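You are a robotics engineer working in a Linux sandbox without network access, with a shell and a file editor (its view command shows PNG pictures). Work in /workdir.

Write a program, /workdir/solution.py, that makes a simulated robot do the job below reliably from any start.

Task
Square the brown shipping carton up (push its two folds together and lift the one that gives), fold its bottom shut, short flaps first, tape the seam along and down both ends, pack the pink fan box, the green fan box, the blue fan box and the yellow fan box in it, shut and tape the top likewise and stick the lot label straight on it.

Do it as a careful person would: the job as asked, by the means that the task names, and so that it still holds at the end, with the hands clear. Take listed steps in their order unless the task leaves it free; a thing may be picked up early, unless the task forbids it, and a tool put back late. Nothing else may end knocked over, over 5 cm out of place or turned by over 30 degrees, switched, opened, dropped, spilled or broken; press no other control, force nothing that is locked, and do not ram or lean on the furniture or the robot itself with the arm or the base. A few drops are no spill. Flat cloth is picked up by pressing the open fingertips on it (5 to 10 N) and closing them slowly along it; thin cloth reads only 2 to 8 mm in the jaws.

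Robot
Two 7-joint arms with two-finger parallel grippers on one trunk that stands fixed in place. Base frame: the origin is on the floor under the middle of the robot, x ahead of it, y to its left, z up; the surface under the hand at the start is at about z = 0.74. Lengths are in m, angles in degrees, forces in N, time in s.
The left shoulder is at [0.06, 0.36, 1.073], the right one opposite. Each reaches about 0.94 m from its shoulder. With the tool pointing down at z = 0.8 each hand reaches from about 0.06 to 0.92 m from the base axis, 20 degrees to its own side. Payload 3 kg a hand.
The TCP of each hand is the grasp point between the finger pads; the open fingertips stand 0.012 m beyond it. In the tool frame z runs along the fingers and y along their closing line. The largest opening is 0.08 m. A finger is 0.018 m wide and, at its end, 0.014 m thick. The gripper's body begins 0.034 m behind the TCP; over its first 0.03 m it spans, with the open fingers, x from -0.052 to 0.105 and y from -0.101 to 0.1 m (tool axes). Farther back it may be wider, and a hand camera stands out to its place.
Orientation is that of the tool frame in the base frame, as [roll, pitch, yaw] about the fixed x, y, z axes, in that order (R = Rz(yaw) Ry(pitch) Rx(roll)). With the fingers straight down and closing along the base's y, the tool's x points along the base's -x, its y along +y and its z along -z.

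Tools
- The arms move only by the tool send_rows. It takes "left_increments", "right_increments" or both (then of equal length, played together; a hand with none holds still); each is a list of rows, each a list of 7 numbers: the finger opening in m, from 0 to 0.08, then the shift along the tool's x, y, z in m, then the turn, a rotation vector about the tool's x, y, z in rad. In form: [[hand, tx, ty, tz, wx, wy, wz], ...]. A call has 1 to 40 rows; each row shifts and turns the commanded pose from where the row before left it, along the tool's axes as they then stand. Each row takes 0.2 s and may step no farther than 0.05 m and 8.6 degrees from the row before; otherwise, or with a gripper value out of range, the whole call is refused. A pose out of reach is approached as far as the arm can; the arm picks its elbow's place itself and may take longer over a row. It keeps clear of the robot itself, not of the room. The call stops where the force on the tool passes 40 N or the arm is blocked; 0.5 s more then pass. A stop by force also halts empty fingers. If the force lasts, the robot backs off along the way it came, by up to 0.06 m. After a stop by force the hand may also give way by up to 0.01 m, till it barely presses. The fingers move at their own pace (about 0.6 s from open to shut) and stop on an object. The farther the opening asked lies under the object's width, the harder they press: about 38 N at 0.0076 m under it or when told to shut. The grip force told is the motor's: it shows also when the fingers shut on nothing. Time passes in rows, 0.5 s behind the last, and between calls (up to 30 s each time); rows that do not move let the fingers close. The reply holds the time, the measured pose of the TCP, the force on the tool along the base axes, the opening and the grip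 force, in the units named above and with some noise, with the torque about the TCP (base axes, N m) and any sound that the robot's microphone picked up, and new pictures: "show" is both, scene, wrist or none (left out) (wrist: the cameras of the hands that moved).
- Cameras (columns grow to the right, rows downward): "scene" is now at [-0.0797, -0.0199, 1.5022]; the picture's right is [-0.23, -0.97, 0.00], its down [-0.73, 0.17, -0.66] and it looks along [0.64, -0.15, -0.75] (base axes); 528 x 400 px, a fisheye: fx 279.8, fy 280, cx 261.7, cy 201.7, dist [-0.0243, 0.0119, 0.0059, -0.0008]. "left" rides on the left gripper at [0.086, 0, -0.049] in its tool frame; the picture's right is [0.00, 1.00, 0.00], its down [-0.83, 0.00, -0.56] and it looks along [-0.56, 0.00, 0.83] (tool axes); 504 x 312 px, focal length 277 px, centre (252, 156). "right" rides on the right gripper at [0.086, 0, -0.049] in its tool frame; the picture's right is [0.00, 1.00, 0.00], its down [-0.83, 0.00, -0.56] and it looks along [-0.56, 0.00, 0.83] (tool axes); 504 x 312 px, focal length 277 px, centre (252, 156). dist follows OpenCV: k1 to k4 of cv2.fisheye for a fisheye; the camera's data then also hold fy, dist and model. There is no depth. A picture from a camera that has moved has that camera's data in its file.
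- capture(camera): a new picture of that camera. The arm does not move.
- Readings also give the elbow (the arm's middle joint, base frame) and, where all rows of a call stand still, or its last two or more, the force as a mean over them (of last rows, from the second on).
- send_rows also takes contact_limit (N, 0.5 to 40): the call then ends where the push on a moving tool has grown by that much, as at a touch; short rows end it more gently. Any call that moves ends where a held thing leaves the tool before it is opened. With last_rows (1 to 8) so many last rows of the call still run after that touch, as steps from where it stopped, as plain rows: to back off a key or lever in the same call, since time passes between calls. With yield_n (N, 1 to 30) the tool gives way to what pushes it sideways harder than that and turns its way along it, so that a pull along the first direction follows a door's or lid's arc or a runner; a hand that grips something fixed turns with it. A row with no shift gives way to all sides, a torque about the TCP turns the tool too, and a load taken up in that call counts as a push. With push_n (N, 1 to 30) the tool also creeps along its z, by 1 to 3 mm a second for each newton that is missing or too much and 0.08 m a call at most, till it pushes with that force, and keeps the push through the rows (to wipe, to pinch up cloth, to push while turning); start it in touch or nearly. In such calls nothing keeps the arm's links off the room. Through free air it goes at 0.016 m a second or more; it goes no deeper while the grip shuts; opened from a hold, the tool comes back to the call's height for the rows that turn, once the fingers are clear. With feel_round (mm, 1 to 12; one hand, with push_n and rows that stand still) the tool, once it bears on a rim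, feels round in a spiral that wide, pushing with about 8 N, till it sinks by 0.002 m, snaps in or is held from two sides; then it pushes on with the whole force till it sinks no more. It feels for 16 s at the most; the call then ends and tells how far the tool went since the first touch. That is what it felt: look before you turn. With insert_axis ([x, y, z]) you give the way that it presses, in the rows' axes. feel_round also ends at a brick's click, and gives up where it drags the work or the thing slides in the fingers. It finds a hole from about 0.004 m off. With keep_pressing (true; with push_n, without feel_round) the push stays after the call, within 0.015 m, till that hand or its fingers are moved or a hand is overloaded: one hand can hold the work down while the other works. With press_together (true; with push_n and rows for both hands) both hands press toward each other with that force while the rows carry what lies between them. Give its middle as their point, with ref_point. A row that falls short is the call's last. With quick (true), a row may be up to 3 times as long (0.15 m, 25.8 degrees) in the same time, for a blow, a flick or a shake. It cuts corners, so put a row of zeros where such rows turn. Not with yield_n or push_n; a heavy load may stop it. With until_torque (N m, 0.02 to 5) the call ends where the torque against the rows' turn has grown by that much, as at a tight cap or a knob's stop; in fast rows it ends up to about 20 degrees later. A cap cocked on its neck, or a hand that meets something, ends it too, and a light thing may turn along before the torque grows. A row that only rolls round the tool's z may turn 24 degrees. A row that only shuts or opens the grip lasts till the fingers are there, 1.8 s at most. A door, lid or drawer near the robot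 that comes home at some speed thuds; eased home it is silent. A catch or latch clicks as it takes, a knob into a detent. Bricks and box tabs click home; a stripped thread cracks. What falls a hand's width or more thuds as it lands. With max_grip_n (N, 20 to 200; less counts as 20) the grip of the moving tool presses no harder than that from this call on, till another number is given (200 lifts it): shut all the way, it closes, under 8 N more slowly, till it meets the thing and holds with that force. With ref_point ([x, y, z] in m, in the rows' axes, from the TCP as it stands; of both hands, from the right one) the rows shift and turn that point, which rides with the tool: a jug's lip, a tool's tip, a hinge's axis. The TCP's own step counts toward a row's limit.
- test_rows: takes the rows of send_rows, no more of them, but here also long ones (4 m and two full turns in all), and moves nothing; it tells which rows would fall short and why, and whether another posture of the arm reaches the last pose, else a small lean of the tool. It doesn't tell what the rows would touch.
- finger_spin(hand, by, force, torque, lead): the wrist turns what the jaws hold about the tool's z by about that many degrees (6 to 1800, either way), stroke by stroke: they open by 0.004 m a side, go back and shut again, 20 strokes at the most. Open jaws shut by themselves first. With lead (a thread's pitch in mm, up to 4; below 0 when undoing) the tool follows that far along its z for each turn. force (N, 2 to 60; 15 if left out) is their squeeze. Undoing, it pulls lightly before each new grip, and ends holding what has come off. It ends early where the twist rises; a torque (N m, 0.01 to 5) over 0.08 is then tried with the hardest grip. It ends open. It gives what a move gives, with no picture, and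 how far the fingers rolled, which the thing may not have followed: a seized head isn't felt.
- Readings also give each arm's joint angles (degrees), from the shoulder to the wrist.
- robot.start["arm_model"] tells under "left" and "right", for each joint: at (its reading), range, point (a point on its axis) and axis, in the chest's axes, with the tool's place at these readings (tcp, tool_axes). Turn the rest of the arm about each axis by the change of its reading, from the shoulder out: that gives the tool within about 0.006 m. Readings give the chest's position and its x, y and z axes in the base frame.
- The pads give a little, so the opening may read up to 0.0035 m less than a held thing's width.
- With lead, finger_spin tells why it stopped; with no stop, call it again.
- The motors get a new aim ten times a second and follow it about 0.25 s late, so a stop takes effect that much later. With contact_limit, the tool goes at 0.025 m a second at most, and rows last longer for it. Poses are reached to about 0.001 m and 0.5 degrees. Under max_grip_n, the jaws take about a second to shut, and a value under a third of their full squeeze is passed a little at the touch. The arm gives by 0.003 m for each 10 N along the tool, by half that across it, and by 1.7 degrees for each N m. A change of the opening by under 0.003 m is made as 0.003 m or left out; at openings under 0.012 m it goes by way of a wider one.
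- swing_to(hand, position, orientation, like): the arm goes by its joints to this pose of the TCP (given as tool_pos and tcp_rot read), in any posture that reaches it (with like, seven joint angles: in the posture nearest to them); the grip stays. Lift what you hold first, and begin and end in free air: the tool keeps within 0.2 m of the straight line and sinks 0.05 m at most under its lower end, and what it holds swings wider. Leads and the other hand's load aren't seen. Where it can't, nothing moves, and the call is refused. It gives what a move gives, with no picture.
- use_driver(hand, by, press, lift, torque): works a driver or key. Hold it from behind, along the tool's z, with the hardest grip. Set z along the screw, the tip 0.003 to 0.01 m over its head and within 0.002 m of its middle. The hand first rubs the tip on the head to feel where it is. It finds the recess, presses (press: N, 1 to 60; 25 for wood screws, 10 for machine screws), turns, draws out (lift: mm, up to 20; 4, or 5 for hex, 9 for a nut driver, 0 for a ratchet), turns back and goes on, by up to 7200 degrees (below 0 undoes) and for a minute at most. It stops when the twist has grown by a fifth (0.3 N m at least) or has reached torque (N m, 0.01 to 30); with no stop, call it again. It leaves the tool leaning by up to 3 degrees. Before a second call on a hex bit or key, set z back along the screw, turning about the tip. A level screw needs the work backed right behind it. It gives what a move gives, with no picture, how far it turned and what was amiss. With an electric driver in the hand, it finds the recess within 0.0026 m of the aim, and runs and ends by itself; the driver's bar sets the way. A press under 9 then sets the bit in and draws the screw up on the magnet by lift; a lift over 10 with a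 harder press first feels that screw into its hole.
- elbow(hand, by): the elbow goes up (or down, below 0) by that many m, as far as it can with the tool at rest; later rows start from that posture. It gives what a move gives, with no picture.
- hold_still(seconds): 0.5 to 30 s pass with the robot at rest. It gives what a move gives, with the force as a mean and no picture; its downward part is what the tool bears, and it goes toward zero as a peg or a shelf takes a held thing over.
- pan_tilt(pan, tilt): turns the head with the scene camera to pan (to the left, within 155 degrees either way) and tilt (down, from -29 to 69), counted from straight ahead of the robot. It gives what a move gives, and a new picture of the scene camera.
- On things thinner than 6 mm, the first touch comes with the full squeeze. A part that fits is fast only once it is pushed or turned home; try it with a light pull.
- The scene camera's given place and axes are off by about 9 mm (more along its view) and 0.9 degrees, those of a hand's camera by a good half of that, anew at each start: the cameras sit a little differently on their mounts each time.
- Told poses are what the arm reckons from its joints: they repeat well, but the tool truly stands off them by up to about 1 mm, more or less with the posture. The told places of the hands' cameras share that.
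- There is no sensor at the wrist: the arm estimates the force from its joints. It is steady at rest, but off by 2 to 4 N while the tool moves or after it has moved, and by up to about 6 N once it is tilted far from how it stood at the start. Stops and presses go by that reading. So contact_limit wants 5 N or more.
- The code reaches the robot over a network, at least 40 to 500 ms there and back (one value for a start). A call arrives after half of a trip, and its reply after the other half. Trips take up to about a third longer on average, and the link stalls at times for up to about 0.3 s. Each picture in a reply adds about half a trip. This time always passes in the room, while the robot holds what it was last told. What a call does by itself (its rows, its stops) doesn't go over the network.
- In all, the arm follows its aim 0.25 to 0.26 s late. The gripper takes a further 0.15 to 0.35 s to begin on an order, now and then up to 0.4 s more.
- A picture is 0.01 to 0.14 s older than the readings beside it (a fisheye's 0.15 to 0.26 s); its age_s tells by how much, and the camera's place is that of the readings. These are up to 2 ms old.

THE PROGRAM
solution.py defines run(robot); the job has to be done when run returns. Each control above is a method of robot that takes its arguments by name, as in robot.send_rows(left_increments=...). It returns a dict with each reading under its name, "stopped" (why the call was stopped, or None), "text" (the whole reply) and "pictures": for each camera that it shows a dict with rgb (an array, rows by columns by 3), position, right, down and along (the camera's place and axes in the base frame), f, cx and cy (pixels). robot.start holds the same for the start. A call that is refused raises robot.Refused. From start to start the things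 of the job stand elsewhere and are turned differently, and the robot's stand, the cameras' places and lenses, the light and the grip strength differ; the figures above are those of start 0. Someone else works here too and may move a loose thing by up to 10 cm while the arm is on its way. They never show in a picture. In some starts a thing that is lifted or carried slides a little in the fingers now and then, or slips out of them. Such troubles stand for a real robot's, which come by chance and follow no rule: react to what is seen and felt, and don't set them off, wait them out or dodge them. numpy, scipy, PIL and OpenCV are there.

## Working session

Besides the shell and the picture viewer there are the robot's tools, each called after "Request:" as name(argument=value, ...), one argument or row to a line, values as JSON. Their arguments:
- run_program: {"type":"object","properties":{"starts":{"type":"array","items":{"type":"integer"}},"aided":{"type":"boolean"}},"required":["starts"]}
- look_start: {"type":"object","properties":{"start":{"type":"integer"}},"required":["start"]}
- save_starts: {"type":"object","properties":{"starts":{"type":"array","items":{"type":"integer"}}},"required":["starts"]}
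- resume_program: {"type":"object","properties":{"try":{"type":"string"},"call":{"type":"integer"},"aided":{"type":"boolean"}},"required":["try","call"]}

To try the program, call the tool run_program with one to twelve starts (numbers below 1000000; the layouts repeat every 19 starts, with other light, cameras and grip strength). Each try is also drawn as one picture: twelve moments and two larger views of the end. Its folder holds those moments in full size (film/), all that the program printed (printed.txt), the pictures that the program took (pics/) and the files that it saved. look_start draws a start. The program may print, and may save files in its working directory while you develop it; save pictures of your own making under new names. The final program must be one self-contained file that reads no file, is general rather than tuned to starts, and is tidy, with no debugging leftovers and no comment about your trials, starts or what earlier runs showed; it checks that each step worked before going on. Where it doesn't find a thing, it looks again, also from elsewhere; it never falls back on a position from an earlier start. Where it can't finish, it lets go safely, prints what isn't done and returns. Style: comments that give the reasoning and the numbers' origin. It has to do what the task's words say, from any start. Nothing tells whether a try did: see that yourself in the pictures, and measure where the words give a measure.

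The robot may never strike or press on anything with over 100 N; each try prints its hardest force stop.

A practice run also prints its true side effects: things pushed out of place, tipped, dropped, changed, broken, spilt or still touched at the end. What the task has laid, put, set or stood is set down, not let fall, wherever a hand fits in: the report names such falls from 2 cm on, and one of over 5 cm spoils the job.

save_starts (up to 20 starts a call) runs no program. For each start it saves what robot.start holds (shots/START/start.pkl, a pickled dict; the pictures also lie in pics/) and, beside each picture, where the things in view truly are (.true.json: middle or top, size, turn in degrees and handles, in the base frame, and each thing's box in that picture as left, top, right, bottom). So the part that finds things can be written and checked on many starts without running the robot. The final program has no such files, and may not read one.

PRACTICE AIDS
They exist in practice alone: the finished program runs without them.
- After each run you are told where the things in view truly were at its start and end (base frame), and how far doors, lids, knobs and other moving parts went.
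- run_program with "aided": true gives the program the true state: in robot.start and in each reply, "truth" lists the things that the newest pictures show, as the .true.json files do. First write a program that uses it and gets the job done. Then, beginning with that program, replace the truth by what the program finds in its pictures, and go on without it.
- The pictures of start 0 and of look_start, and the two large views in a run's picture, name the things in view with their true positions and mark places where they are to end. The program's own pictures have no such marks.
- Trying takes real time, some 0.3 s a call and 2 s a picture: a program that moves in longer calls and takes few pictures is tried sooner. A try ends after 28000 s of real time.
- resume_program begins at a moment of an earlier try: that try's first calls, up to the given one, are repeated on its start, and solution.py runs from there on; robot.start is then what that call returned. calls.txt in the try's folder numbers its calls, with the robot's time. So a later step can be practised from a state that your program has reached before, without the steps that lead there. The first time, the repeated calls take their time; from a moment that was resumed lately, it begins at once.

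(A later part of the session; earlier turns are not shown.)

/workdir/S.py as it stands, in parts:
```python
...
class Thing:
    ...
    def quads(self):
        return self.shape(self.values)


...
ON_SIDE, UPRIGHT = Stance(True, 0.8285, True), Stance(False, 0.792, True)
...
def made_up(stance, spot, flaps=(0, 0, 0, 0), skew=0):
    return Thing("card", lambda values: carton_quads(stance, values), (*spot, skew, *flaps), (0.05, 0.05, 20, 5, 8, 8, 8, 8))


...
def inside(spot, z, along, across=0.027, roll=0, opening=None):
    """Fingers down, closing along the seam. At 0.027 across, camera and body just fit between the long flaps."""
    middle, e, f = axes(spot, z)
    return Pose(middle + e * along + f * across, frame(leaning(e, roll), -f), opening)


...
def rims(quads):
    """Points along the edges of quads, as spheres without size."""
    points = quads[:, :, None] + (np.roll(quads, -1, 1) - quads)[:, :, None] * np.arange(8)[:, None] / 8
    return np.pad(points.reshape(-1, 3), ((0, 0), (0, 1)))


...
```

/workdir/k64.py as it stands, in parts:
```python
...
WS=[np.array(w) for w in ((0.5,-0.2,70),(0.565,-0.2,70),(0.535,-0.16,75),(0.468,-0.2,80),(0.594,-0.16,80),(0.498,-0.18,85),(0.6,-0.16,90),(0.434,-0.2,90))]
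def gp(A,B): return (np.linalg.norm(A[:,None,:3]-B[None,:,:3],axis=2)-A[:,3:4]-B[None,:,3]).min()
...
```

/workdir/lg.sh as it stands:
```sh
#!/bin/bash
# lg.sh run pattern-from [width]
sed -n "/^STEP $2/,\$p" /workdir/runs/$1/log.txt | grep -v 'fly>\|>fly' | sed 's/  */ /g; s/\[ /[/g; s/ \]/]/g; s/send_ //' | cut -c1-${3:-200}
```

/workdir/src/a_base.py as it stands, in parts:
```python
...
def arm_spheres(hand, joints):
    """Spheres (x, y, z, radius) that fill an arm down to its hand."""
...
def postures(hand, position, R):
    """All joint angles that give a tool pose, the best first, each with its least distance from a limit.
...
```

```bash
cd /workdir && for r in 091_start19 095_start19 098_start19 085_start26 078_start1 077_start1; do echo "== $r"; grep -n "TRUEHOLD\|left the tool\|pick_gun:.* G[0-9]" runs/$r/log.txt | grep -v LETGO | sed 's/ J\[[^]]*\]//g; s/FIT gun.*TRUEHOLD/HOLD/; s/STOP stopped in//; s/: the held.*//' | cut -c1-120 | tail -7; done; sed -n 1,75p src/d_things.py
```

```text
== 091_start19
11:  336.7 send_ exp>pick_gun:1824 R [ 0.619 -0.748  0.768] F[0 0 1] o0.022  G21 
13:  345.7 send_ exp>pick_gun:1827 R [ 0.8   -0.722  1.002] F[ 0  0 -2] o0.022  G22 
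20:HOLD 88.4 -0.1295 0.0011
43:  393.4 send_ run>exp:2204 R [ 0.585 -0.077  1.154] F[0 1 1] o0.000 thud   row 5 (right hand)
== 095_start19
11:  336.8 send_ exp>pick_gun:1825 R [ 0.618 -0.747  0.768] F[-1  0  2] o0.022  G21 
13:  345.9 send_ exp>pick_gun:1828 R [ 0.8   -0.721  1.001] F[ 0  0 -3] o0.022  G22 
20:HOLD 88.2 -0.1297 0.0015
114:  454.6 send_ exp>measure_hold:1840 L [ 0.519 -0.097  1.211] F[ 1  1 -2] o0.080 R [ 0.15  -0.36   1.232] F[-2  2  2]
== 098_start19
210:HOLD 93.0 -0.1385 0.0001
254:HOLD 92.6 -0.1446 -0.0001
274:  838.7 send_ tape>pick_gun:1823 R [ 0.618 -0.744  0.768] F[ 0 -1  2] o0.022  G22 
276:  848.5 send_ tape>pick_gun:1826 R [ 0.8   -0.722  1.004] F[ 0  2 -5] o0.022  G22 
283:HOLD 89.4 -0.1314 0.0010
324:HOLD 93.9 -0.1398 0.0013
325:  939.3 send_ tape>return_gun:1851 R [ 0.781 -0.712  1.121] F[0 0 1] o0.000 thud   row 19 (right hand)
== 085_start26
188:  379.9 send_ tape>pick_gun:1801 R [ 0.485 -0.71   0.768] F[ 0  2 -1] o0.022  G18 
190:  389.0 send_ tape>pick_gun:1804 R [ 0.695 -0.682  1.008] F[ 0  0 -6] o0.022  G31 
197:HOLD 82.5 -0.1252 0.0015
235:HOLD 104.8 -0.1379 -0.0005
242:  536.0 send_ rise>glide:1357 R [ 0.521 -0.707  1.066] F[ 0  0 -2] o0.010    row 3 (right hand)
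== 078_start1
20:HOLD 87.1 -0.1219 0.0030
47:HOLD 86.6 -0.1263 0.0034
76:  566.6 send_ tape>pick_gun:1743 R [ 0.421 -0.617  0.768] F[0 0 4] o0.022  G16 
78:  575.4 send_ tape>pick_gun:1746 R [ 0.567 -0.599  0.986] F[0 1 0] o0.022  G26 
85:HOLD 87.4 -0.1219 0.0044
112:HOLD 86.9 -0.1273 0.0042
113:  698.8 send_ tape>return_gun:1771 R [ 0.578 -0.595  1.016] F[ 0 -1  3] o0.012    row 20 (right hand)
== 077_start1
11:  377.9 send_ tape>pick_gun:1741 R [ 0.426 -0.611  0.769] F[2 0 1] o0.022  G16 
13:  386.7 send_ tape>pick_gun:1744 R [ 0.574 -0.594  0.984] F[-3  1  2] o0.022  G27 
20:HOLD 86.3 -0.1219 0.0039
31:  427.5 send_ let_go>return_gun:1771 R [ 0.556 -0.446  1.118] F[0 1 1] o0.000 thud   row 15 (right hand)


# ---------------------------------------------------------------- the things' shapes (measured sizes)

TABLE_WIDTH = 1.24
HALF_LENGTH, HALF_WIDTH = 0.1238, 0.0885  # of the made-up carton, outside
HALF_WALL, FLAP, BOARD = 0.0505, 0.0865, 0.0035
FLAT_HALF_LENGTH, FLAT_HALF_WIDTH = 0.206, 0.1365
CREASE = 0.035  # the upper layer's middle crease lies this far from the flat carton's middle, towards e
BOX_HALF = np.array([0.065, 0.0225, 0.019])
BOX_COLOURS = ("pink", "green", "blue", "yellow")
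LABEL_HALF, LABEL_Z = np.array([0.057, 0.038]), 0.815

FLAT_CARTON = np.concatenate([
    cuboid((-FLAT_HALF_LENGTH, -HALF_WALL, TABLE), (FLAT_HALF_LENGTH, HALF_WALL, TABLE + 0.009)),
    cuboid((-CREASE, -FLAT_HALF_WIDTH, TABLE), (0.202, FLAT_HALF_WIDTH, TABLE + BOARD)),
    cuboid((-0.202, -0.1335, TABLE + 0.004), (0.202, 0.1335, TABLE + 0.009)),
    cuboid((-0.202, -FLAT_HALF_WIDTH, TABLE + 0.0095), (CREASE, FLAT_HALF_WIDTH, TABLE + 0.013))])
SHUT_CARTON = cuboid((-HALF_LENGTH, -FLAP, -2 * HALF_WALL), (HALF_LENGTH, FLAP, 0))  # under its top face
FAN_BOX = cuboid(-BOX_HALF, BOX_HALF) + Z * (TABLE + BOX_HALF[2])
# The label's heading runs from its loose end to the back of the feeder.
LABEL = cuboid((*-LABEL_HALF, LABEL_Z), (*LABEL_HALF, LABEL_Z))[4:5]
FEEDER = cuboid((-0.028, -0.06, TABLE), (0.085, 0.06, LABEL_Z))
# The leaflet's board leans back from its foot.
LEAFLET = np.array([[(0, -0.21, TABLE), (0, 0.21, TABLE), (0.13, 0.21, 1.005), (0.13, -0.21, 1.005)]])
# The gun (handle, roll and tape) lies on its side, heading from handle to nose; its frame's origin is GUN_Z high.
ROLL = np.array([0.036, 0.0105, 0])
GUN = np.concatenate([cuboid((-0.152, -0.0258, -0.015), (-0.0265, -0.0062, 0.015)), drum(*ROLL[:2], 0.054, -0.024, 0.024),
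                      [[(0.084, 0.035, -0.024), (0.084, 0.035, 0.024), (0.131, -0.056, 0.024), (0.131, -0.056, -0.024)]]])
GUN_Z = 0.769


def lying(colour, quads, spot=(0, 0, 0)):
    return Thing(colour, lambda values: place(quads, values), spot)


def carried(colour, quads, pose, holding, values, spread):
    """A thing in a hand; `holding(values)` gives the hand's pose in the thing's own frame."""
    def shape(values):
        hand = holding(values)
        return (quads - hand.position) @ hand.R @ pose.R.T + pose.position

    return Thing(colour, shape, values, spread)


class Stance(NamedTuple):
    """How the made-up carton stands: on a long wall or not, the height of its middle, and if the lower end is shut."""
    on_wall: bool
    height: float
    shut: bool


TUBE, BOTTOM_UP = Stance(True, 0.8285, False), Stance(False, 0.8765, False)
ON_SIDE, UPRIGHT = Stance(True, 0.8285, True), Stance(False, 0.792, True)


def carton_quads(stance, values):
    """Values: the spot, the walls' skew, and how far the upper flaps are folded in (left, near, right, far).

    On a long wall, the upper flaps point at the robot and a positive skew leans the top to the right.
    """
    skew, flaps, half = values[3], values[4:], Z * HALF_WALL
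    corners = np.array([(u * HALF_LENGTH + v * HALF_WIDTH * sind(skew), v * HALF_WIDTH * cosd(skew), 0)
                        for u, v in ((1, -1), (1, 1), (-1, 1), (-1, -1))])
    quads = []
    for i, (a, b, angle) in enumerate(zip(corners, np.roll(corners, -1, 0), flaps)):
        quads.append([a - half, b - half, b + half, a + half])
        along = unit(b - a)
        for up, fold in ((Z, angle), (-Z, 90 * stance.shut)):
            hinge = up * (HALF_WALL + BOARD / 2 * sind(fold) - (0 if i % 2 else BOARD))
            p, q = a + hinge + along * BOARD, b + hinge - along * BOARD
            tip = FLAP * (up * cosd(fold) + np.array([-along[1], along[0], 0]) * sind(fold))
            quads.append([p, q, q + tip, p + tip])
    if stance.on_wall:
        return place(np.array(quads) @ rot(X, 90), values) + Z * (TABLE + HALF_WIDTH * cosd(skew))
```

View /workdir/runs/106_start24/film.png

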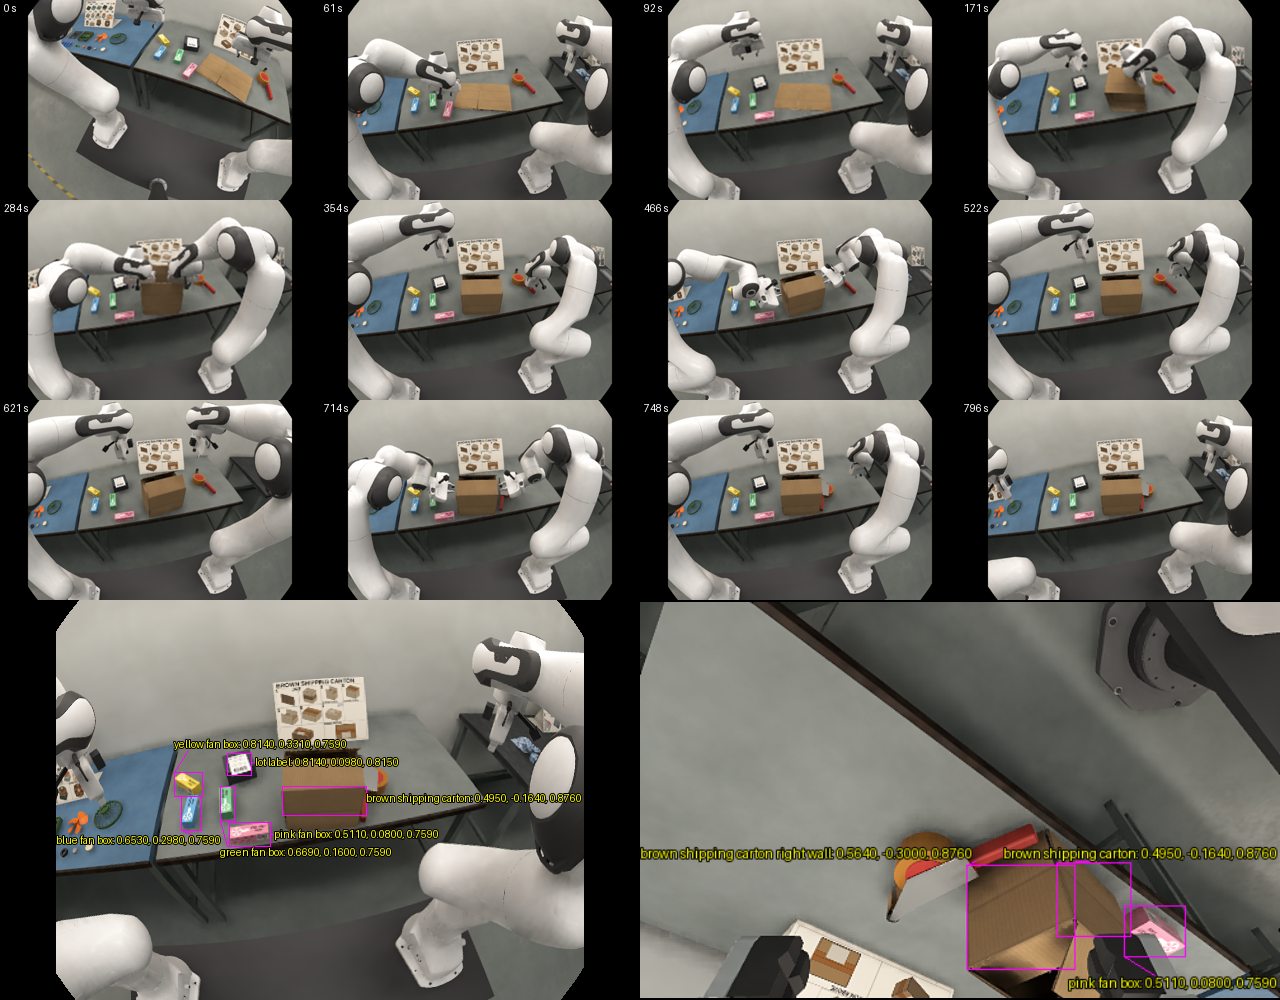

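```bash
cd /workdir && sed -n 80,194p src/d_things.py; cat off.py
```

```text
    return Thing("card", lambda values: carton_quads(stance, values), (*spot, skew, *flaps), (0.05, 0.05, 20, 5, 8, 8, 8, 8))


# ---------------------------------------------------------------- finding them on the table

def find_table(picture):
    """The table's near left corner and its heading away from the robot.

    In front, the grey top ends in a dark band; on the left it ends where anything else begins.
    """
    top, dark = picture.mask("table") * picture.clear, (picture.bright < 0.5 * picture.grey_level) * picture.clear
    offsets = np.arange(0.15, 0.7, 0.002)

    def front(angle):
        points = grid((0, 0, angle), offsets, np.arange(-0.7, 0.3, 0.01), TABLE)
        both = picture.sample(top, points)[6:] * picture.sample(dark, points)[:-6]
        return np.convolve(both.sum(1), np.ones(5) / 5, "same")

    scores = {angle: front(angle) for angle in np.arange(-15, 15.1, 0.5)}
    angle = max(scores, key=lambda a: scores[a].max())
    if scores[angle].max() < 20:
        raise Trouble("the table's edge was not found")
    near = offsets[scores[angle].argmax() + 3]
    share = picture.sample(top, grid((0, 0, angle), near + np.arange(0.03, 0.4, 0.01), offsets, TABLE)).mean(0)
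    left = offsets[np.cumsum(share - 0.3).argmax()]
    return np.array([*place([near, left, 0], (0, 0, angle))[:2], angle])


def find(thing, picture, table, area, height, headings, depth=0.6):
    """Searches the table for a thing, starting at each patch of its colour that has about its `area` (m^2)."""
    cell = 0.004
    along, across = np.arange(0, depth, cell), np.arange(-TABLE_WIDTH, -0.005, cell)
    top = grid(table, along, across, TABLE)
    on_table = np.zeros_like(picture.clear)
    cv2.fillPoly(on_table, [np.int32(picture.project(np.concatenate([top[0], top[:, -1], top[-1, ::-1], top[::-1, 0]])))], 1)
    points = grid(table, along, across, height)
    patches = np.uint8(picture.sample(picture.mask(thing.colour) * picture.clear * on_table, points) > 0.5)
    patches = cv2.morphologyEx(patches, cv2.MORPH_CLOSE, np.ones((3, 3), np.uint8))
    count, labels, stats, _ = cv2.connectedComponentsWithStats(patches)
    middles = [points[labels == i].mean(0)[:2] for i in range(1, count) if stats[i, cv2.CC_STAT_AREA] * cell ** 2 > 0.2 * area]
    if not middles:
        raise Trouble(f"nothing {thing.colour} was found on the table")
    search(thing, [picture], [(*middle, angle) for middle in middles for angle in headings], within=on_table)
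    return thing


def find_box(colour, picture, table):
    return find(lying(colour, FAN_BOX), picture, table, 0.008, 0.77, range(0, 180, 20))


def find_gun(picture, table):
    """The roll alone does not tell the heading, so the search starts all round it."""
    gun = find(lying("gun", GUN + Z * GUN_Z), picture, table, 0.012, GUN_Z, range(0, 360, 30))
    roll = place(ROLL, gun.spot)
    search(gun, [picture], [(*(roll - rot(Z, a) @ ROLL)[:2], a) for a in range(0, 360, 6)], steps=(0.01, 0.01, 4))
    gun.values[2] = wrap(gun.values[2])
    return gun


def find_label(picture, table):
    """The white label is told from other white things by the dark feeder that it lies on."""
    inner = np.array([*place([0.05, -0.03, 0], table)[:2], table[2]])
    feeder = find(lying("dark", FEEDER), picture, inner, 0.012, 0.79, range(0, 360, 30), depth=0.5)
    label = lying("white", LABEL)
    middle = place([0.03, 0, 0], feeder.spot)
    near = np.zeros_like(picture.clear)
    cv2.fillConvexPoly(near, np.int32(picture.project(middle + Z * LABEL_Z + [heading(a) * 0.11 for a in range(0, 360, 20)])), 1)
    guesses = [(middle[0] + dx, middle[1], angle) for dx in (-0.03, 0) for angle in range(-90, 90, 12)]
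    search(label, [picture], guesses, steps=(0.01, 0.01, 8), within=near)
    label.values[2] = wrap(label.values[2], 180)  # a feeder offers the loose end to the worker
    return label


def find_leaflet(picture, table):
    leaflet = lying("white", LEAFLET)
    board = cv2.morphologyEx(np.uint8(picture.mask("white")), cv2.MORPH_CLOSE, np.ones((11, 11), np.uint8))
    guesses = grid(table, np.arange(0.3, 0.6, 0.05), np.arange(-1.1, -0.1, 0.06), 0).reshape(-1, 3) + [0, 0, table[2]]
    search(leaflet, [picture], guesses, steps=(0.02, 0.02, 4), mask=board)
    return leaflet


def find_flat_carton(picture, table):
    return find(lying("card", FLAT_CARTON), picture, table, 0.11, 0.75, range(0, 180, 15), depth=0.45)


def crease_side(spot, pictures):
    """+1 if the dark crease on top of the flat carton lies on the side of its heading, else -1."""
    contrast = {1: 0.0, -1: 0.0}
    for picture, side in itertools.product(pictures, contrast):
        points = grid(spot, side * CREASE + np.arange(-0.014, 0.0141, 0.001), np.arange(-0.12, 0.12, 0.005), 0.753)
        seen = picture.sample(picture.clear * picture.mask("card"), points[[0, -1]]).min(0) > 0.9
        if seen.sum() > 10:
            profile = picture.sample(picture.bright, points)[:, seen].mean(1)
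            contrast[side] += 1 - profile.min() / np.median(profile)
    return max(contrast, key=contrast.get)


def bare_parts(spot, top, leg, pictures):
    """Which of the seam and the ends, down to `leg`, lack tape. Its colour is 1.9 times as saturated as the card's.

    A highlight can bleach it in one picture, so each place counts with the picture that shows it best.
    """
    middle, e, f = axes(spot, top)
    places = [("seam", middle + e * along, Z) for along in np.linspace(-0.11, 0.11, 12)]
    places += [(f"{hand} end", middle + side * e * HALF_LENGTH - Z * depth, side * e)
               for hand, side in SIDE.items() for depth in np.arange(0.013, leg, 0.019)]

    def taped(point, normal, picture):
        points = point + f * np.array([[-0.008], [0.008], [-0.055], [0.055]])
        if unit(picture.data["position"] - point) @ normal < 0.2 or picture.sample(picture.clear, points).min() < 1:
            return False
        saturation = picture.sample(abs(picture.chroma) / (picture.bright + 1), points)
        return saturation[:2].min() > 1.3 * saturation[2:].mean()

    return {part for part, *where in places if not any(taped(*where, picture) for picture in pictures)}
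from S import *
import pickle,glob,json
np.set_printoptions(precision=4, suppress=True, linewidth=200)
def start_pics(s):
    st=pickle.load(open(f'/workdir/shots/{s}/start.pkl','rb'))
    sp=np.concatenate([arm_spheres(h,st[h+'_joint angles']) for h in HANDS]+[hand_spheres(np.array(st[h+'_tool_pos']),down(0),0.08) for h in HANDS])
    return {n:Picture(Camera(n),d,sp) for n,d in st['pictures'].items()}
def run_pics(d,cams=None,sel='*'):
    cams=cams or {n:Camera(n) for n in('scene','left','right')}; out=[]
    for f in sorted(glob.glob(f'{d}/p{sel}_*.pkl')):
        k=pickle.load(open(f,'rb')); sp=np.concatenate([arm_spheres(h,k['joints'][h]) for h in HANDS]+[hand_spheres(*k['pose'][h]) for h in HANDS])
        p=Picture(cams[k['name']],k['data'],sp); p.k=k; p.tag=f.split('/')[-1][:-4]; t=k['truth'] or []
        p.truth={x['name']:x for x in (t['things'] if isinstance(t,dict) else t)}; out.append(p)
    return out,cams
def draw(p,things,sc=2,extra=(),crop=None,edges=True):
    im=cv2.resize(p.data['rgb'][:,:,::-1],None,fx=sc,fy=sc,interpolation=cv2.INTER_CUBIC)
    cl=cv2.resize(p.clear,None,fx=sc,fy=sc,interpolation=cv2.INTER_NEAREST); im[cl==0]=im[cl==0]*0.6
    T=lambda uv:np.int32(((uv+0.5)*sc-0.5)*8)
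    for t in things:
        for q in t.quads():
            r=(q[:,None]+(np.roll(q,-1,0)-q)[:,None]*np.arange(4)[:,None]/4).reshape(-1,3); cv2.polylines(im,[T(p.project(r))],True,(255,255,0),1,cv2.LINE_AA,3)
        if edges and t.colour!='dark':
            n,E=outline(t,p,0.006)
            if E:
                for uv in E[4]: cv2.circle(im,tuple(int(v) for v in T(uv)),8,(0,0,255),-1,cv2.LINE_AA,3)
    for P in extra: cv2.polylines(im,[T(p.project(P))],False,(0,255,0),1,cv2.LINE_AA,3)
    if crop: im=im[int(crop[1]*sc):int(crop[3]*sc),int(crop[0]*sc):int(crop[2]*sc)]
    cv2.putText(im,getattr(p,'tag',''),(3,14),0,0.5,(0,255,255),1)
    return im
def mont(ims,cols,out='/workdir/v/a.png'):
    H=max(i.shape[0] for i in ims);W=max(i.shape[1] for i in ims); rows=-(-len(ims)//cols); M=np.zeros((rows*H,cols*W,3),np.uint8)
    for k,i in enumerate(ims): M[k//cols*H:k//cols*H+i.shape[0],k%cols*W:k%cols*W+i.shape[1]]=i
    cv2.imwrite(out,M)
def load(run,*nums):
    """pictures by number, with the cameras as they were known then"""
    out=[]
    for n in nums:
        f=glob.glob(f'/workdir/runs/{run}/p{n:03d}_*.pkl')[0]; k=pickle.load(open(f,'rb'))
        c=Camera(k['name']); c.cast,c.error=k['cams'][k['name']]
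        sp=np.concatenate([arm_spheres(h,k['joints'][h]) for h in HANDS]+[hand_spheres(*k['pose'][h]) for h in HANDS])
        p=Picture(c,k['data'],sp); p.k=k; p.tag=f.split('/')[-1][:-4]; t=k['truth'] or []
        p.truth={x['name']:x for x in (t['things'] if isinstance(t,dict) else t)}; out.append(p)
    return out
```

```bash
cd /workdir && cat src/f_plan.py
```

```text
# ---------------------------------------------------------------- planning where to work
# A `block` (spot, low corner, high corner) is something to keep clear of. A trial gives a score: 1 or more is at ease,
# 0 or less is impossible.

ROOM, MARGIN = 0.012, 8  # distance from things and from a joint's limit that count as at ease


def feeder_blocks(label):
    return [(label, (-0.028, -0.062, TABLE), (0.087, 0.062, LABEL_Z)), (label, (*-LABEL_HALF, 0.808), (*LABEL_HALF, LABEL_Z))]


def leaflet_blocks(leaflet):
    return [(leaflet, (0.026 * i, -0.21, TABLE), (0.2, 0.21, TABLE + 0.053 * (i + 1))) for i in range(5)]


def gun_blocks(gun):
    return [(gun, (-0.153, -0.028, TABLE), (0, -0.004, 0.785)), (gun, (-0.02, -0.045, TABLE), (0.092, 0.066, 0.798)),
            (gun, (0.06, -0.064, TABLE), (0.156, 0.02, 0.798))]


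def box_block(box):
    return box, (*-BOX_HALF[:2], TABLE), (*BOX_HALF[:2], TABLE + 2 * BOX_HALF[2])


def carton_block(spot, stance, top=None):
    if stance is None:
        return spot, (-FLAT_HALF_LENGTH, -FLAT_HALF_WIDTH, TABLE), (FLAT_HALF_LENGTH, FLAT_HALF_WIDTH, TABLE + 0.013)
    half_width = HALF_WALL + FLAP if stance.on_wall else HALF_WIDTH
    top = top or stance.height + (HALF_WIDTH if stance.on_wall else HALF_WALL + FLAP)
    return spot, (-HALF_LENGTH, -half_width, TABLE), (HALF_LENGTH, half_width, top)


def gap(spheres, blocks):
    least = 1.0
    for spot, low, high in blocks:
        local = (spheres[:, :3] - [spot[0], spot[1], 0]) @ rot(Z, spot[2])
        beyond = np.maximum(low - local, local - high)
        least = min(least, (np.linalg.norm(np.maximum(beyond, 0), axis=1) + np.minimum(beyond.max(1), 0) - spheres[:, 3]).min())
    return least


def rims(quads):
    """Points along the edges of quads, as spheres without size."""
    points = quads[:, :, None] + (np.roll(quads, -1, 1) - quads)[:, :, None] * np.arange(8)[:, None] / 8
    return np.pad(points.reshape(-1, 3), ((0, 0), (0, 1)))


def filled(use):
    """The spheres that a use of space fills, and the ease of reaching it. A use is (hand, pose) or spheres."""
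    if isinstance(use, np.ndarray):
        return use, 1
    hand, pose = use
    joints, margin = posture(hand, pose.position, pose.R)
    spheres = hand_spheres(pose.position, pose.R, 0.08 if pose.opening is None else pose.opening)
    return spheres if joints is None else np.concatenate([spheres, arm_spheres(hand, joints)]), margin / MARGIN


def trials(uses, blocks, room=ROOM):
    for use in uses:
        spheres, ease = filled(use)
        yield min(ease, gap(spheres, blocks) / room)


class NoRoom(Trouble):
    """No candidate passes its trials."""


def best_of(candidates, tried, what, least=0.0):
    """The first candidate that is at ease in all its trials, or else the one whose worst trial is best."""
    best, best_score = None, least
    for candidate in candidates:
        score = 1
        for trial in tried(candidate):
            score = min(score, trial)
            if score <= best_score:
                break
        else:
            best, best_score = candidate, score
            if score == 1:
                break
    if best is None:
        raise NoRoom(f"there is no room for {what}")
    return best


def depth_on(table, point):
    """How far a point lies inside the table's front and left edges."""
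    ahead, left, _ = (np.append(point[:2], 0) - axes(table)[0]) @ rot(Z, table[2])
    return min(ahead, -left)


def turn_uses(turn, start, goal, tilt):
    first, last = turn_grips(turn, start, goal)
    for hand, side in SIDE.items():
        for half in (0.118, 0.145):
            yield hand, at_end(side, last, goal[2], 0, half, tilt)
            yield hand, at_end(side, first, start[2], -90, half)
        yield hand, at_end(side, np.append(last[:2], CLEAR_Z), goal[2], 0, 0.19)
        yield hand, at_end(side, np.append(first[:2], CLEAR_Z), start[2], -90, 0.19)
    for stance, spot in ((turn.before, start), (turn.after, goal)):
        yield rims(made_up(stance, spot).quads())


def work_uses(work):
    """The outermost poses of all that is done at the work spot, but for the label."""
    for side in (-1, 1):
        yield "left", inside(work, 0.783, side * 0.027, roll=side * 13, opening=0.066)
        yield "left", inside(work, 0.88, side * 0.014, roll=side * 13, opening=0.066)
    yield "left", inside(work, 1.0, 0)
    for turn, following in zip(TURNS[::-1], TURNS[-2::-1]):
        yield from turn_uses(turn, landing(following, work), landing(turn, work), turn.tilt)
    for hand, side in SIDE.items():
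        yield hand, at_corner(side, work, 0.024, -0.008, 0.023, -43, 0.02)
        yield hand, at_corner(side, work, 0.024, 0.004, 0.045, -7, 0.064, True)
        yield hand, at_corner(side, work, -0.015, 0.05, 0.023, -25)
        yield hand, on_short_flap(side, work, -0.02, 0.17)
        for stance in LEVELS:
            yield hand, on_long_flap(side, work, stance, 0, off=0.02).moved(Z * 0.1)
            yield hand, on_long_flap(side, work, stance, 84, 0.047)
    for stance in LEVELS:
        for pose in (holding(work, stance, -0.075, 90), holding(work, stance, 0.06, 90), standing_by(work, stance)):
            yield "left", pose
        for pose in gun_approach(work, stance, NOMINAL_HOLD) + gun_turning(work, stance, NOMINAL_HOLD):
            yield "right", pose
        yield "right", rolling(work, stance, NOMINAL_HOLD, -0.114, ON_SEAM, -55)
        for turn in (0, 180):
            for pose in up_the_end(shifted(work, 0, 0, turn), stance, NOMINAL_HOLD, 30)[1::4]:
                yield "right", pose


def nose_use(work):
    """The gun's nose and roll where the top strips begin."""
    middle, e, _ = axes(work, LEVELS[UPRIGHT][2] - CLIMB[0][0])
    return np.array([(*(middle + side * e * out + Z * up), radius) for side in (1, -1)
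                     for out, up, radius in ((0.17, 0.02, 0.04), (0.22, 0.1, 0.056))])


def flat_rims(spot):
    return rims(place(FLAT_CARTON[[5, 17]], spot))


def squaring_uses(spot, work):
    yield flat_rims(spot)
    for (hand, side), key in itertools.product(SIDE.items(), ((RAISED, 0.002), (0, -0.008))):
        yield hand, raising(side, spot, *key)
    yield "right", leaning_over(spot, 135)
    tube = shifted(spot, lower_wall(RAISED))
    yield from turn_uses(TURNS[0], tube, work, TURNS[0].tilt)
    yield rims(made_up(TUBE, shifted(tube, 0.075), skew=-45).quads())


def spots_near(spot, table, depths, lefts, headings, per_degree):
    """Spots at some depths on the table, the nearest to a wished one first."""
    spots = [np.array([table[0] + depth - (y - table[1]) * math.tan(math.radians(table[2])), y, angle])
             for depth in depths for y in lefts for angle in headings]
    return sorted(spots, key=lambda other: np.linalg.norm((other - spot) * [1, 1, per_degree]))


def plan_work(table, label, blocks):
    """Where the carton is folded, packed and taped. Turned a little to the right, both arms reach round it best."""
    def tried(work):
        yield (depth_on(table, work) - 0.089) / 0.02
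        yield gap(nose_use(work), feeder_blocks(label)) / ROOM
        yield from trials(work_uses(work), blocks)

    spots = spots_near((0.52, -0.2, 70), table, np.arange(0.11, 0.22, 0.02), np.arange(-0.26, -0.03, 0.02), range(65, 91, 5), 0.005)
    return best_of(spots, tried, "the work")


def drag_uses(start, goal, top, offset=(0, 0)):
    return [use for share in (0, 1, 0.5) for use in dragging(start, goal, share, top, offset).items()]


def plan_press(start, goal, table, blocks):
    """The offset nearest to the flat carton's middle at which both hands reach it all the way."""
    def tried(offset):
        uses = drag_uses(start, goal, TABLE, offset)
        for _, pose in uses[:2]:
            yield ([FLAT_HALF_LENGTH, FLAT_HALF_WIDTH] - abs((pose.position - axes(start)[0]) @ rot(Z, start[2]))[:2]).min() / 0.035
        yield min(depth_on(table, pose.position) for _, pose in uses) / 0.03
        yield from trials(uses, blocks)

    offsets = itertools.product(np.arange(-5, 6) * 0.025, np.arange(-4, 5) * 0.025)
    return best_of(sorted(offsets, key=np.linalg.norm), tried, "the hands on the flat carton")


def plan_drag(start, goal, table, blocks):
    """The spots through which the flat carton is dragged: straight, or by way of one where it has room to turn."""
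    leeway = min(ROOM, gap(flat_rims(start), blocks) - 0.002)

    def tried(way):
        for a, b in zip(way, way[1:]):
            for share in np.linspace(0.1, 1, 10):
                yield (gap(flat_rims(a + (b - a) * share), blocks) - leeway) / 0.002 + 1
                yield min(depth_on(table, pose.position) for pose in dragging(a, b, share, TABLE).values()) / 0.03

    turning = [shifted((*start[:2], 0), x, y, start[2]) for x in np.arange(-0.16, 0.1, 0.02) for y in np.arange(-0.1, 0.11, 0.02)]
    turning.sort(key=lambda via: np.linalg.norm((via - start)[:2]) + np.linalg.norm((via - goal)[:2]))
    return best_of([[start, goal]] + [[start, via, goal] for via in turning], tried, "dragging the carton")


def plan_squaring(flat, work, table, blocks):
    """The spot nearest to the flat carton at which it can be squared up and then taken between the hands."""
    def tried(spot):
        yield (depth_on(table, spot) - 0.08) / 0.02
        yield from trials(squaring_uses(spot, work), blocks)

    spots = spots_near(flat, table, np.arange(0.1, 0.26, 0.02), np.arange(-0.36, 0, 0.02), range(65, 101, 5), 0.002)
    return best_of([flat, *spots] if 65 <= flat[2] <= 100 else spots, tried, "squaring the carton")


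def plan_labelling(carton, label, table, blocks):
    """The spot nearest to the shut carton at which it leaves the hand room to come at the label."""
    def tried(spot):
        yield (depth_on(table, spot) - 0.085) / 0.02
        yield gap(rims(made_up(UPRIGHT, spot, (90,) * 4).quads()), blocks) / ROOM
        if spot is not carton:
            yield from trials(drag_uses(carton, spot, LEVELS[UPRIGHT][2]), blocks)
        yield from trials([("left", peeling(label, pulled, 0.04)) for pulled in (-0.035, 0)], [carton_block(spot, UPRIGHT, 0.845)], 0.04)
        yield from trials([("left", laying(spot, 0.042, 0.18)), ("left", laying(spot, 0.032, 0.035)),
                           ("left", laying(spot, 0.09, 0.04)), ("right", dabbing(spot, -0.052, 0))], blocks)

    spots = spots_near(carton, table, np.arange(0.105, 0.24, 0.02), np.arange(-0.44, 0.2, 0.02), [carton[2]], 0)
    return best_of([carton, *spots], tried, "labelling the carton")


def grip_trials(box, grip, blocks):
    pose = on_box(box, grip)
    yield from trials([("left", pose), ("left", pose.raised(0.92))], blocks + [box_block(box)], 0.008)
    yield gap(rims(place(FAN_BOX, box) + Z * 0.05), blocks) / 0.002  # it may lie under the label


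def plan_grip(box, grips, blocks):
    return best_of(grips, lambda grip: grip_trials(box, grip, blocks), "the fingers at a fan box", least=0.45)


def plan_slide(box, table, blocks):
    """For a box that the fingers cannot get round: a fingertip's pose on it, and a shift that brings it into the open."""
    leeway = min(0.004, gap(rims(place(FAN_BOX, box)), blocks) - 0.002)

    def tried(shift):
        for share in (1, 0.25, 0.5, 0.75):
            yield (gap(rims(place(FAN_BOX, box + shift * share)), blocks) - leeway) / 0.002 + 1
        yield min(depth_on(table, corner) for corner in place(FAN_BOX[4], box + shift)) / 0.02
        yield max(min(grip_trials(box + shift, grip, blocks)) for grip in OTHER_GRIPS[:8])

    shift = best_of([heading(a) * way for way in (0.03, 0.05, 0.07, 0.1) for a in range(0, 360, 20)], tried, "sliding a fan box")
    poses = [tip_at(np.append(box[:2], 0.775), down(yaw, lean), 0.0) for lean in (0, 15) for yaw in range(0, 360, 30)]
    return best_of(poses, lambda pose: trials([("left", pose), ("left", pose.moved(shift))], blocks, 0.008), "a finger on a fan box"), shift


def plan_box_place(box, grip, taken, table, blocks):
    """A place for a box that is clear of the spheres `taken` and where it can be picked up for packing."""
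    def tried(spot):
        yield min(depth_on(table, corner) for corner in place(FAN_BOX[4], spot)) / 0.02
        yield gap(taken, [box_block(spot)]) / 0.03
        yield gap(rims(place(FAN_BOX, spot)), blocks) / 0.045
        yield from grip_trials(spot, grip, blocks)
        yield from grip_trials(spot, PACKING_GRIPS[grip[0] // 180], blocks)

    spots = [np.array([x, y, angle + grip[0]]) for x in np.arange(0.36, 0.82, 0.03) for y in np.arange(-0.1, 0.5, 0.03)
             for angle in (0, 90, -90, 180)]
    spots.sort(key=lambda spot: np.linalg.norm((spot - box)[:2]) + 0.0005 * abs(wrap(spot[2] - box[2])))
    return best_of(spots, tried, "a box")
```

```bash
cd /workdir && ./lg.sh 106_start21 1 250 | grep -v "^FIT \(pink\|green\|blue\|yellow\)" | grep -B9 -A6 "passed its limit at 40 N (the readings are from after the stop); the commanded pose is now the measured one$\|STOP.*passed its limit" | sed 's/ [a-z_]*>/ /' | cut -c1-230 | head -30; echo; ./lg.sh 101_start21 1 250 | grep "raise_fold" | sed 's/ [a-z_]*>/ /' | cut -c1-200
```

```text
 177.2 drag:1630 L [0.642 -0.231 0.786] F[1 0 -2] o0.000 J[43 67 4 61 -6 32 -177] R [0.607 -0.406 0.784] F[0 0 1] o0.000 J[36 38 -37 123 44 33 -114] 
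 179.4 glide:1383 L [0.641 -0.231 1.1] F[0 1 -1] o0.000 J[42 46 6 51 -6 63 -178] R [0.607 -0.407 1.101] F[-2 0 3] o0.000 J[61 -2 -65 115 -2 66 -83] 
FIT card ['p024_s', 'p025_l', 'p026_r'] [0.6492 -0.3213 85.2345] m0.99 n942 | true [0.661, -0.239, 0.742] -94.0 0 bbf=0.1 btf=0.0 bw=178.0 fbf=0.4 ftf=-0.0 lbf=-0.1 ltf=0.0 lw=2.0 rbf=0.2 rtf=-0.0 rw=2.0
 189.0 glide:1383 L [0.649 -0.118 1.1] F[0 0 1] o0.080 J[33 39 7 58 2 78 -57] R [0.631 -0.508 1.1] F[0 0 2] o0.080 J[-13 7 -4 105 9 70 -105] 
FIT card ['p028_s'] [0.6498 -0.3216 84.9113] m0.97 n284 | true [0.661, -0.239, 0.742] -94.0 0 bbf=0.1 btf=0.0 bw=178.0 fbf=0.4 ftf=-0.0 lbf=-0.1 ltf=0.0 lw=2.0 rbf=0.2 rtf=-0.0 rw=2.0
 209.3 raise_fold:1680 L [0.652 -0.098 0.754] F[0 0 2] o0.040 J[36 62 2 69 -3 49 -56] R [0.616 -0.542 0.754] F[-1 1 1] o0.040 J[-9 38 -8 117 11 26 -111] 
 211.7 raise_fold:1683 L [0.652 -0.109 0.753] F[-1 18 4] o0.040 J[37 64 2 65 -3 52 -55] R [0.616 -0.534 0.754] F[0 -15 0] o0.040 J[-8 38 -8 117 11 25 -110] 
 220.2 raise_fold:1686 L [0.645 -0.187 0.756] F[1 12 -2] o0.040 J[34 70 11 57 4 45 -59] R [0.616 -0.534 0.901] F[0 -7 9] o0.040 J[11 21 -26 122 -19 37 -83] 
 227.0 raise_fold:1686 L [0.644 -0.189 0.758] F[1 5 -1] o0.040 J[29 69 18 64 8 37 -66] R [0.624 -0.451 0.927] F[-9 1 37] o0.040 J[23 19 -27 121 -30 47 -66] 
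 228.3 raise_fold:1687 L [0.647 -0.172 0.771] F[-1 3 0] o0.040 J[29 64 16 69 11 36 -68] STOP stopped in row 4 (right hand): the force on the tool passed its limit at 40 N (the readings are from after the stop); the commanded pose 
LETGO .Trouble: a move ended early (stopped in row 4 (right hand): the force on the tool passed its limit at 40 N (the readings are from after the stop); the commanded pose is now the measured one) ['square_up:1663', 'raise_fold:1
 229.7 let_go:1412 L [0.647 -0.16 0.806] F[-1 1 -1] o0.040 J[27 58 17 75 11 36 -68] 
 231.1 let_go:1412 R [0.626 -0.433 0.962] F[0 0 2] o0.040 J[25 15 -26 120 -30 53 -66] 
 233.2 glide:1383 L [0.647 -0.16 1.098] F[0 0 0] o0.040 J[25 39 19 65 9 64 -59] 
 238.6 glide:1383 R [0.626 -0.434 1.099] F[0 0 4] o0.040 J[25 5 -25 111 -30 70 -73] 
FIT card ['p029_s', 'p030_l', 'p031_r'] [0.6433 -0.4135 85.4183 53.4344 -0.5657 1.9495 0.9939 1.2296] m0.84 n498 | true [0.649, -0.344, 0.742] -95.0 0 bbf=0.2 btf=0.1 bw=144.0 fbf=0.4 ftf=-0.0 lbf=-0.1 ltf=0.0 lw=36.0 rbf=0.2 rtf=

 174.9 raise_fold:1667 L [0.654 -0.103 0.754] F[0 0 2] o0.039 J[36 63 3 68 -3 50 -56] R [0.618 -0.544 0.754] F[0 2 4] o0.040 J[-13 38 -5 116 7 26 -108] 
 177.3 raise_fold:1670 L [0.655 -0.111 0.754] F[-1 19 5] o0.039 J[37 64 3 64 -4 52 -55] R [0.619 -0.535 0.754] F[-2 -18 2] o0.040 J[-10 38 -6 117 8 25 -108] 
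 185.9 raise_fold:1673 L [0.646 -0.194 0.758] F[0 4 -2] o0.039 J[35 71 12 55 3 46 -59] R [0.619 -0.534 0.898] F[-1 -1 5] o0.040 J[6 20 -20 122 -21 38 -81] 
 192.7 raise_fold:1673 L [0.646 -0.193 0.758] F[0 2 0] o0.039 J[31 69 16 62 9 37 -67] R [0.626 -0.455 0.912] F[2 -4 5] o0.040 J[20 20 -24 121 -31 46 -65] 
 196.5 raise_fold:1674 L [0.657 -0.065 1.008] F[-1 0 1] o0.039 J[15 32 21 89 13 50 -71] 
 201.3 raise_fold:1675 R [0.632 -0.367 0.87] F[0 0 3] o0.040 J[24 26 -19 118 -29 48 -57] 
 207.9 hold_ raise_fold:1676 L [0.657 -0.065 1.008] F[0 0 1] o0.039 J[15 32 21 89 13 50 -71] R [0.632 -0.367 0.87] F[0 0 3] o0.040 J[24 26 -19 118 -29 48 -57] 
 215.7 raise_fold:1677 R [0.619 -0.53 0.952] F[0 0 3] o0.040 J[14 16 -25 121 -33 46 -72] 
```

```bash
cd /workdir && ./lg.sh 106_start35 8 250 | grep -v "^FIT \(green\|blue\|yellow\)" | sed 's/ [a-z_]*>/ /' | cut -c1-200 | head -16; echo; ./lg.sh 106_start28 10 250 | grep -v "^FIT \(green\|pink\|yellow\)" | sed 's/ [a-z_]*>/ /' | cut -c1-200 | head -24
```

```text
STEP 8 pack the pink fan box 817.2 cpu 17 carton [0.4342 -0.2001 88.2085] work [0.428 -0.2 90.]
FIT pink ['p087_s'] [0.6002 0.3192 1.4005] m0.87 n52 | true [0.602, 0.321, 0.759] 0.0 0 
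 831.3 pick_box:1533 L [0.619 0.32 0.901] F[0 1 0] o0.066 J[-26 18 30 125 -14 39 16] 
FIT pink ['p088_l', 'p089_s'] [0.6006 0.3203 0.1825] m0.93 n87 | true [0.602, 0.321, 0.759] 0.0 0 
 834.2 pick_box:1533 L [0.62 0.319 0.816] F[0 -1 -1] o0.066 J[-23 30 26 124 -25 31 21] 
FIT pink ['p090_l', 'p091_s'] [0.5993 0.3205 0.0729] m0.90 n64 | true [0.602, 0.321, 0.759] 0.0 0 
 837.4 pick_box:1542 L [0.619 0.32 0.772] F[0 0 0] o0.066 J[-20 35 22 122 -28 26 24] 
 840.5 pick_box:1543 L [0.619 0.32 0.772] F[0 0 0] o0.044 J[-20 35 22 122 -28 26 24] G19 
 843.3 carry_box:1554 L [0.617 0.321 0.99] F[1 0 -3] o0.044 J[-29 8 33 123 -6 50 8] 
 848.2 carry_box:1559 L [0.46 -0.215 0.991] F[2 0 -3] o0.044 J[16 33 44 98 -20 48 64] 
FIT pink ['p092_l'] [0.018 0.7738 0.2385] m1.00 n12 | true [0.443, -0.217, 0.979] -2.0 13 
 851.9 lay_in:2042 L [0.462 -0.216 0.842] F[1 0 -1] o0.044 J[23 46 35 99 -29 34 67] 
 855.1 lay_in:2044 L [0.464 -0.23 0.792] F[-1 1 -3] o0.044 J[26 54 32 93 -32 31 69] 
 856.2 lay_in:2045 L [0.465 -0.231 0.793] F[-2 0 -3] o0.058 J[27 54 32 93 -32 31 70] G0 STOP stopped in row 1 (left hand): the arm was blocked (forearm on something outside); the commanded pose is now
LETGO <run_path>.Trouble: a move ended early (stopped in row 1 (left hand): the arm was blocked (forearm on something outside); the commanded pose is now the measured one) ['pack:2018', 'lay_in:2045',
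 857.6 let_go:1412 L [0.464 -0.224 0.83] F[1 0 -2] o0.058 J[24 49 34 96 -30 33 69] 

STEP 10 pack the blue fan box 923.0 cpu 12 carton [0.5265 -0.2124 77.218] work [0.5258 -0.2 80.]
FIT blue ['p092_s'] [0.5617 0.2954 58.5214] m0.88 n51 | true [0.563, 0.295, 0.759] -121.0 0 
 938.2 pick_box:1533 L [0.57 0.311 0.9] F[-1 -1 -2] o0.066 J[-5 10 10 135 -4 36 66] 
FIT blue ['p093_l', 'p094_s'] [0.5625 0.296 58.7323] m0.95 n92 | true [0.563, 0.295, 0.759] -121.0 0 
 941.2 pick_box:1533 L [0.572 0.312 0.816] F[1 0 -2] o0.066 J[-3 21 8 134 -8 25 69] 
FIT blue ['p095_l', 'p096_s'] [0.5631 0.2969 58.5864] m0.93 n63 | true [0.563, 0.295, 0.759] -121.0 0 
 944.4 pick_box:1542 L [0.572 0.314 0.772] F[0 0 0] o0.066 J[-2 28 6 132 -9 20 70] 
 947.4 pick_box:1543 L [0.572 0.314 0.772] F[-1 0 0] o0.044 J[-2 28 6 132 -9 20 70] G19 
 950.3 carry_box:1554 L [0.572 0.312 0.99] F[0 0 -4] o0.044 J[-4 0 9 131 0 49 64] 
 955.2 carry_box:1559 L [0.55 -0.232 0.987] F[0 0 -3] o0.044 J[28 45 30 73 -12 60 42] 
FIT blue ['p097_l'] [0.018 0.7714 1.1931] m0.79 n11 | true [0.529, -0.231, 0.975] 168.0 13 
 958.9 lay_in:2042 L [0.551 -0.231 0.839] F[-2 -1 -3] o0.044 J[30 56 26 75 -15 46 41] 
 961.7 lay_in:2044 L [0.548 -0.244 0.806] F[-1 0 -5] o0.044 J[31 61 26 71 -17 45 42] STOP stopped in row 11 (left hand): the force on the tool changed by as much as was asked; the commanded pose now l
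 963.8 lay_in:2045 L [0.547 -0.243 0.806] F[0 2 -2] o0.059 J[31 61 26 72 -17 45 42] G0 
 965.6 lay_in:2047 L [0.552 -0.218 0.83] F[0 -1 -2] o0.059 J[36 58 21 68 -21 58 46] 
 968.1 lay_in:2051 L [0.552 -0.218 0.83] F[0 -1 -2] o0.000 J[36 58 21 68 -21 58 46] G30 
 971.4 lay_in:2053 L [0.552 -0.205 0.777] F[1 -1 -1] o0.000 J[36 61 20 69 -21 53 46] 
 975.0 lay_in:2054 L [0.553 -0.204 0.779] F[0 2 1] o0.047 J[36 61 20 70 -21 53 46] 
 976.3 lay_in:2055 L [0.556 -0.199 0.8] F[-1 0 -2] o0.038 J[35 58 20 72 -21 54 45] 
 978.3 lay_in:2056 L [0.552 -0.219 1.001] F[-1 0 -2] o0.038 J[36 47 22 62 -16 75 43] 
 979.7 glide:1383 L [0.54 -0.204 1.1] F[-1 1 -3] o0.038 J[36 40 23 57 -15 85 42] 
 985.1 glide:1383 L [0.541 -0.202 1.1] F[-2 -1 -4] o0.080 J[50 38 -2 59 1 83 36] 
FIT card ['p099_s', 'p100_l', 'p101_r'] [0.5255 -0.2131 77.0047 -2.3341 1.1412 0.7735 0.6377 0.4382] m0.90 n540 | true [0.611, -0.231, 0.792] -103.0 90 bbf=90.2 btf=1.6 bw=91.9 fbf=90.2 ftf=0.7 lbf=89
STEP 11 pack the yellow fan box 991.0 cpu 13 carton [0.5255 -0.2131 77.0047] work [0.5258 -0.2 80.]
```

```bash
cd /workdir && sed -n 120,146p src/a_base.py; cat > k66.py <<'EOF'
from k64 import *
for w in WS:
    q=made_up(UPRIGHT,w).quads(); r=rims(q); r=np.concatenate([r,(r+np.roll(r,1,0))/2]); r=r[r[:,2]>0.9]
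    out=[]
    for side in (-1,1):
        p=inside(w,0.783,side*0.027,roll=side*13,opening=0.066)
        js=postures('left',p.position,p.R); j=js[0][0]
        out.append((round(gp(arm_spheres('left',j),r),3), round(max(gp(arm_spheres('left',j),r) for j,_ in js),3), j.round().astype(int).tolist()))
    print(w,out)
w=np.array([0.4342,-0.2001,88.2]); q=made_up(UPRIGHT,w).quads(); r=rims(q); r=np.concatenate([r,(r+np.roll(r,1,0))/2]); r=r[r[:,2]>0.9]
A=arm_spheres('left',np.array([26,54,32,93,-32,31,69])); D=np.linalg.norm(A[:,None,:3]-r[None,:,:3],axis=2)-A[:,3:4]; i,k=np.unravel_index(D.argmin(),D.shape); print(D.min(),i,A[i],r[k])
EOF
python k66.py
```

```text
def arm_spheres(hand, joints):
    """Spheres (x, y, z, radius) that fill an arm down to its hand."""
    R, frames = np.eye(3), []
    for i, angle in enumerate(joints):
        R = R @ (rot(Y, angle) if i % 2 else rot(Z, -SIDE[hand] * angle))
        frames.append(R)
    shoulder = SHOULDER[hand]
    elbow = shoulder + frames[2] @ [ELBOW_OFFSET, 0, UPPER_ARM]
    wrist = elbow + frames[3] @ [-ELBOW_OFFSET, 0, FOREARM]
    tcp = wrist + frames[5] @ [-WRIST_OFFSET, 0, TOOL_LENGTH]
    spheres = [(shoulder - Z * d, 0.083) for d in (0, 0.08, 0.16, 0.24, 0.32)]
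    spheres += [(shoulder + frames[2][:, 2] * d, 0.073) for d in (0.08, 0.16, 0.24)] + [(elbow, 0.088)]
    spheres += [(wrist - frames[3][:, 2] * d, 0.068) for d in (0.36, 0.29, 0.22, 0.15, 0.08, 0)]
    spheres += [(wrist + frames[4] @ [0, 0.07, -d], 0.048) for d in (0, 0.07, 0.14)]
    spheres += [(tcp - R[:, 2] * d, 0.05) for d in (0.26, 0.21, 0.16, 0.11)]
    return np.array([(*centre, radius) for centre, radius in spheres])


def hand_spheres(position, R, opening):
    """Spheres (x, y, z, radius) that fill a hand: its body, the block and the camera on it, and the fingers."""
    spheres = [(x, y, z, 0.018) for x in (-0.014, 0.014) for y in np.linspace(-0.084, 0.084, 7) for z in (-0.052, -0.082)]
    spheres += [(-0.034, y, -0.062, 0.019) for y in (-0.015, 0.015)] + [(0.048, 0, -0.066, 0.018), (0.084, 0, -0.052, 0.026)]
    spheres += [(0, side * (opening / 2 + radius), z, radius) for side in (1, -1)
                for z, radius in ((0.004, 0.008), (-0.008, 0.009), (-0.023, 0.012))]
    spheres = np.array(spheres)
    return np.column_stack([position + spheres[:, :3] @ R.T, spheres[:, 3]])

[ 0.5 -0.2 70. ] [(np.float64(-0.009), np.float64(-0.006), [51, 55, -1, 79, 18, 41, 18]), (np.float64(0.013), np.float64(0.013), [51, 57, 0, 73, -13, 58, 39])]
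[ 0.565 -0.2   70.   ] [(np.float64(-0.009), np.float64(-0.006), [46, 65, 1, 60, 14, 50, 18]), (np.float64(0.011), np.float64(0.013), [48, 69, -1, 50, -12, 67, 33])]
[ 0.535 -0.16  75.   ] [(np.float64(-0.009), np.float64(-0.005), [47, 54, -1, 82, 19, 39, 18]), (np.float64(0.013), np.float64(0.013), [48, 55, -2, 76, -11, 57, 39])]
[ 0.468 -0.2   80.   ] [(np.float64(-0.012), np.float64(-0.007), [52, 51, 1, 87, 16, 34, 30]), (np.float64(0.013), np.float64(0.013), [51, 53, 2, 80, -14, 57, 51])]
[ 0.594 -0.16  80.   ] [(np.float64(-0.01), np.float64(-0.007), [42, 62, 2, 66, 13, 46, 24]), (np.float64(0.013), np.float64(0.013), [44, 66, -1, 56, -11, 66, 39])]
[ 0.498 -0.18  85.   ] [(np.float64(-0.013), np.float64(-0.008), [48, 51, 2, 87, 14, 33, 33]), (np.float64(0.013), np.float64(0.013), [50, 53, -1, 79, -10, 57, 51])]
[ 0.6  -0.16 90.  ] [(np.float64(-0.013), np.float64(-0.009), [43, 62, 0, 66, 14, 44, 33]), (np.float64(0.013), np.float64(0.013), [43, 67, 1, 54, -11, 69, 48])]
[ 0.434 -0.2   90.   ] [(np.float64(-0.013), np.float64(-0.009), [55, 48, 0, 95, 16, 28, 42]), (np.float64(0.013), np.float64(0.013), [56, 49, -1, 87, -8, 55, 60])]
-0.014775813764253624 14 [ 0.4365 -0.1009  0.9727  0.068 ] [ 0.4381 -0.0764  0.9255  0.    ]
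```

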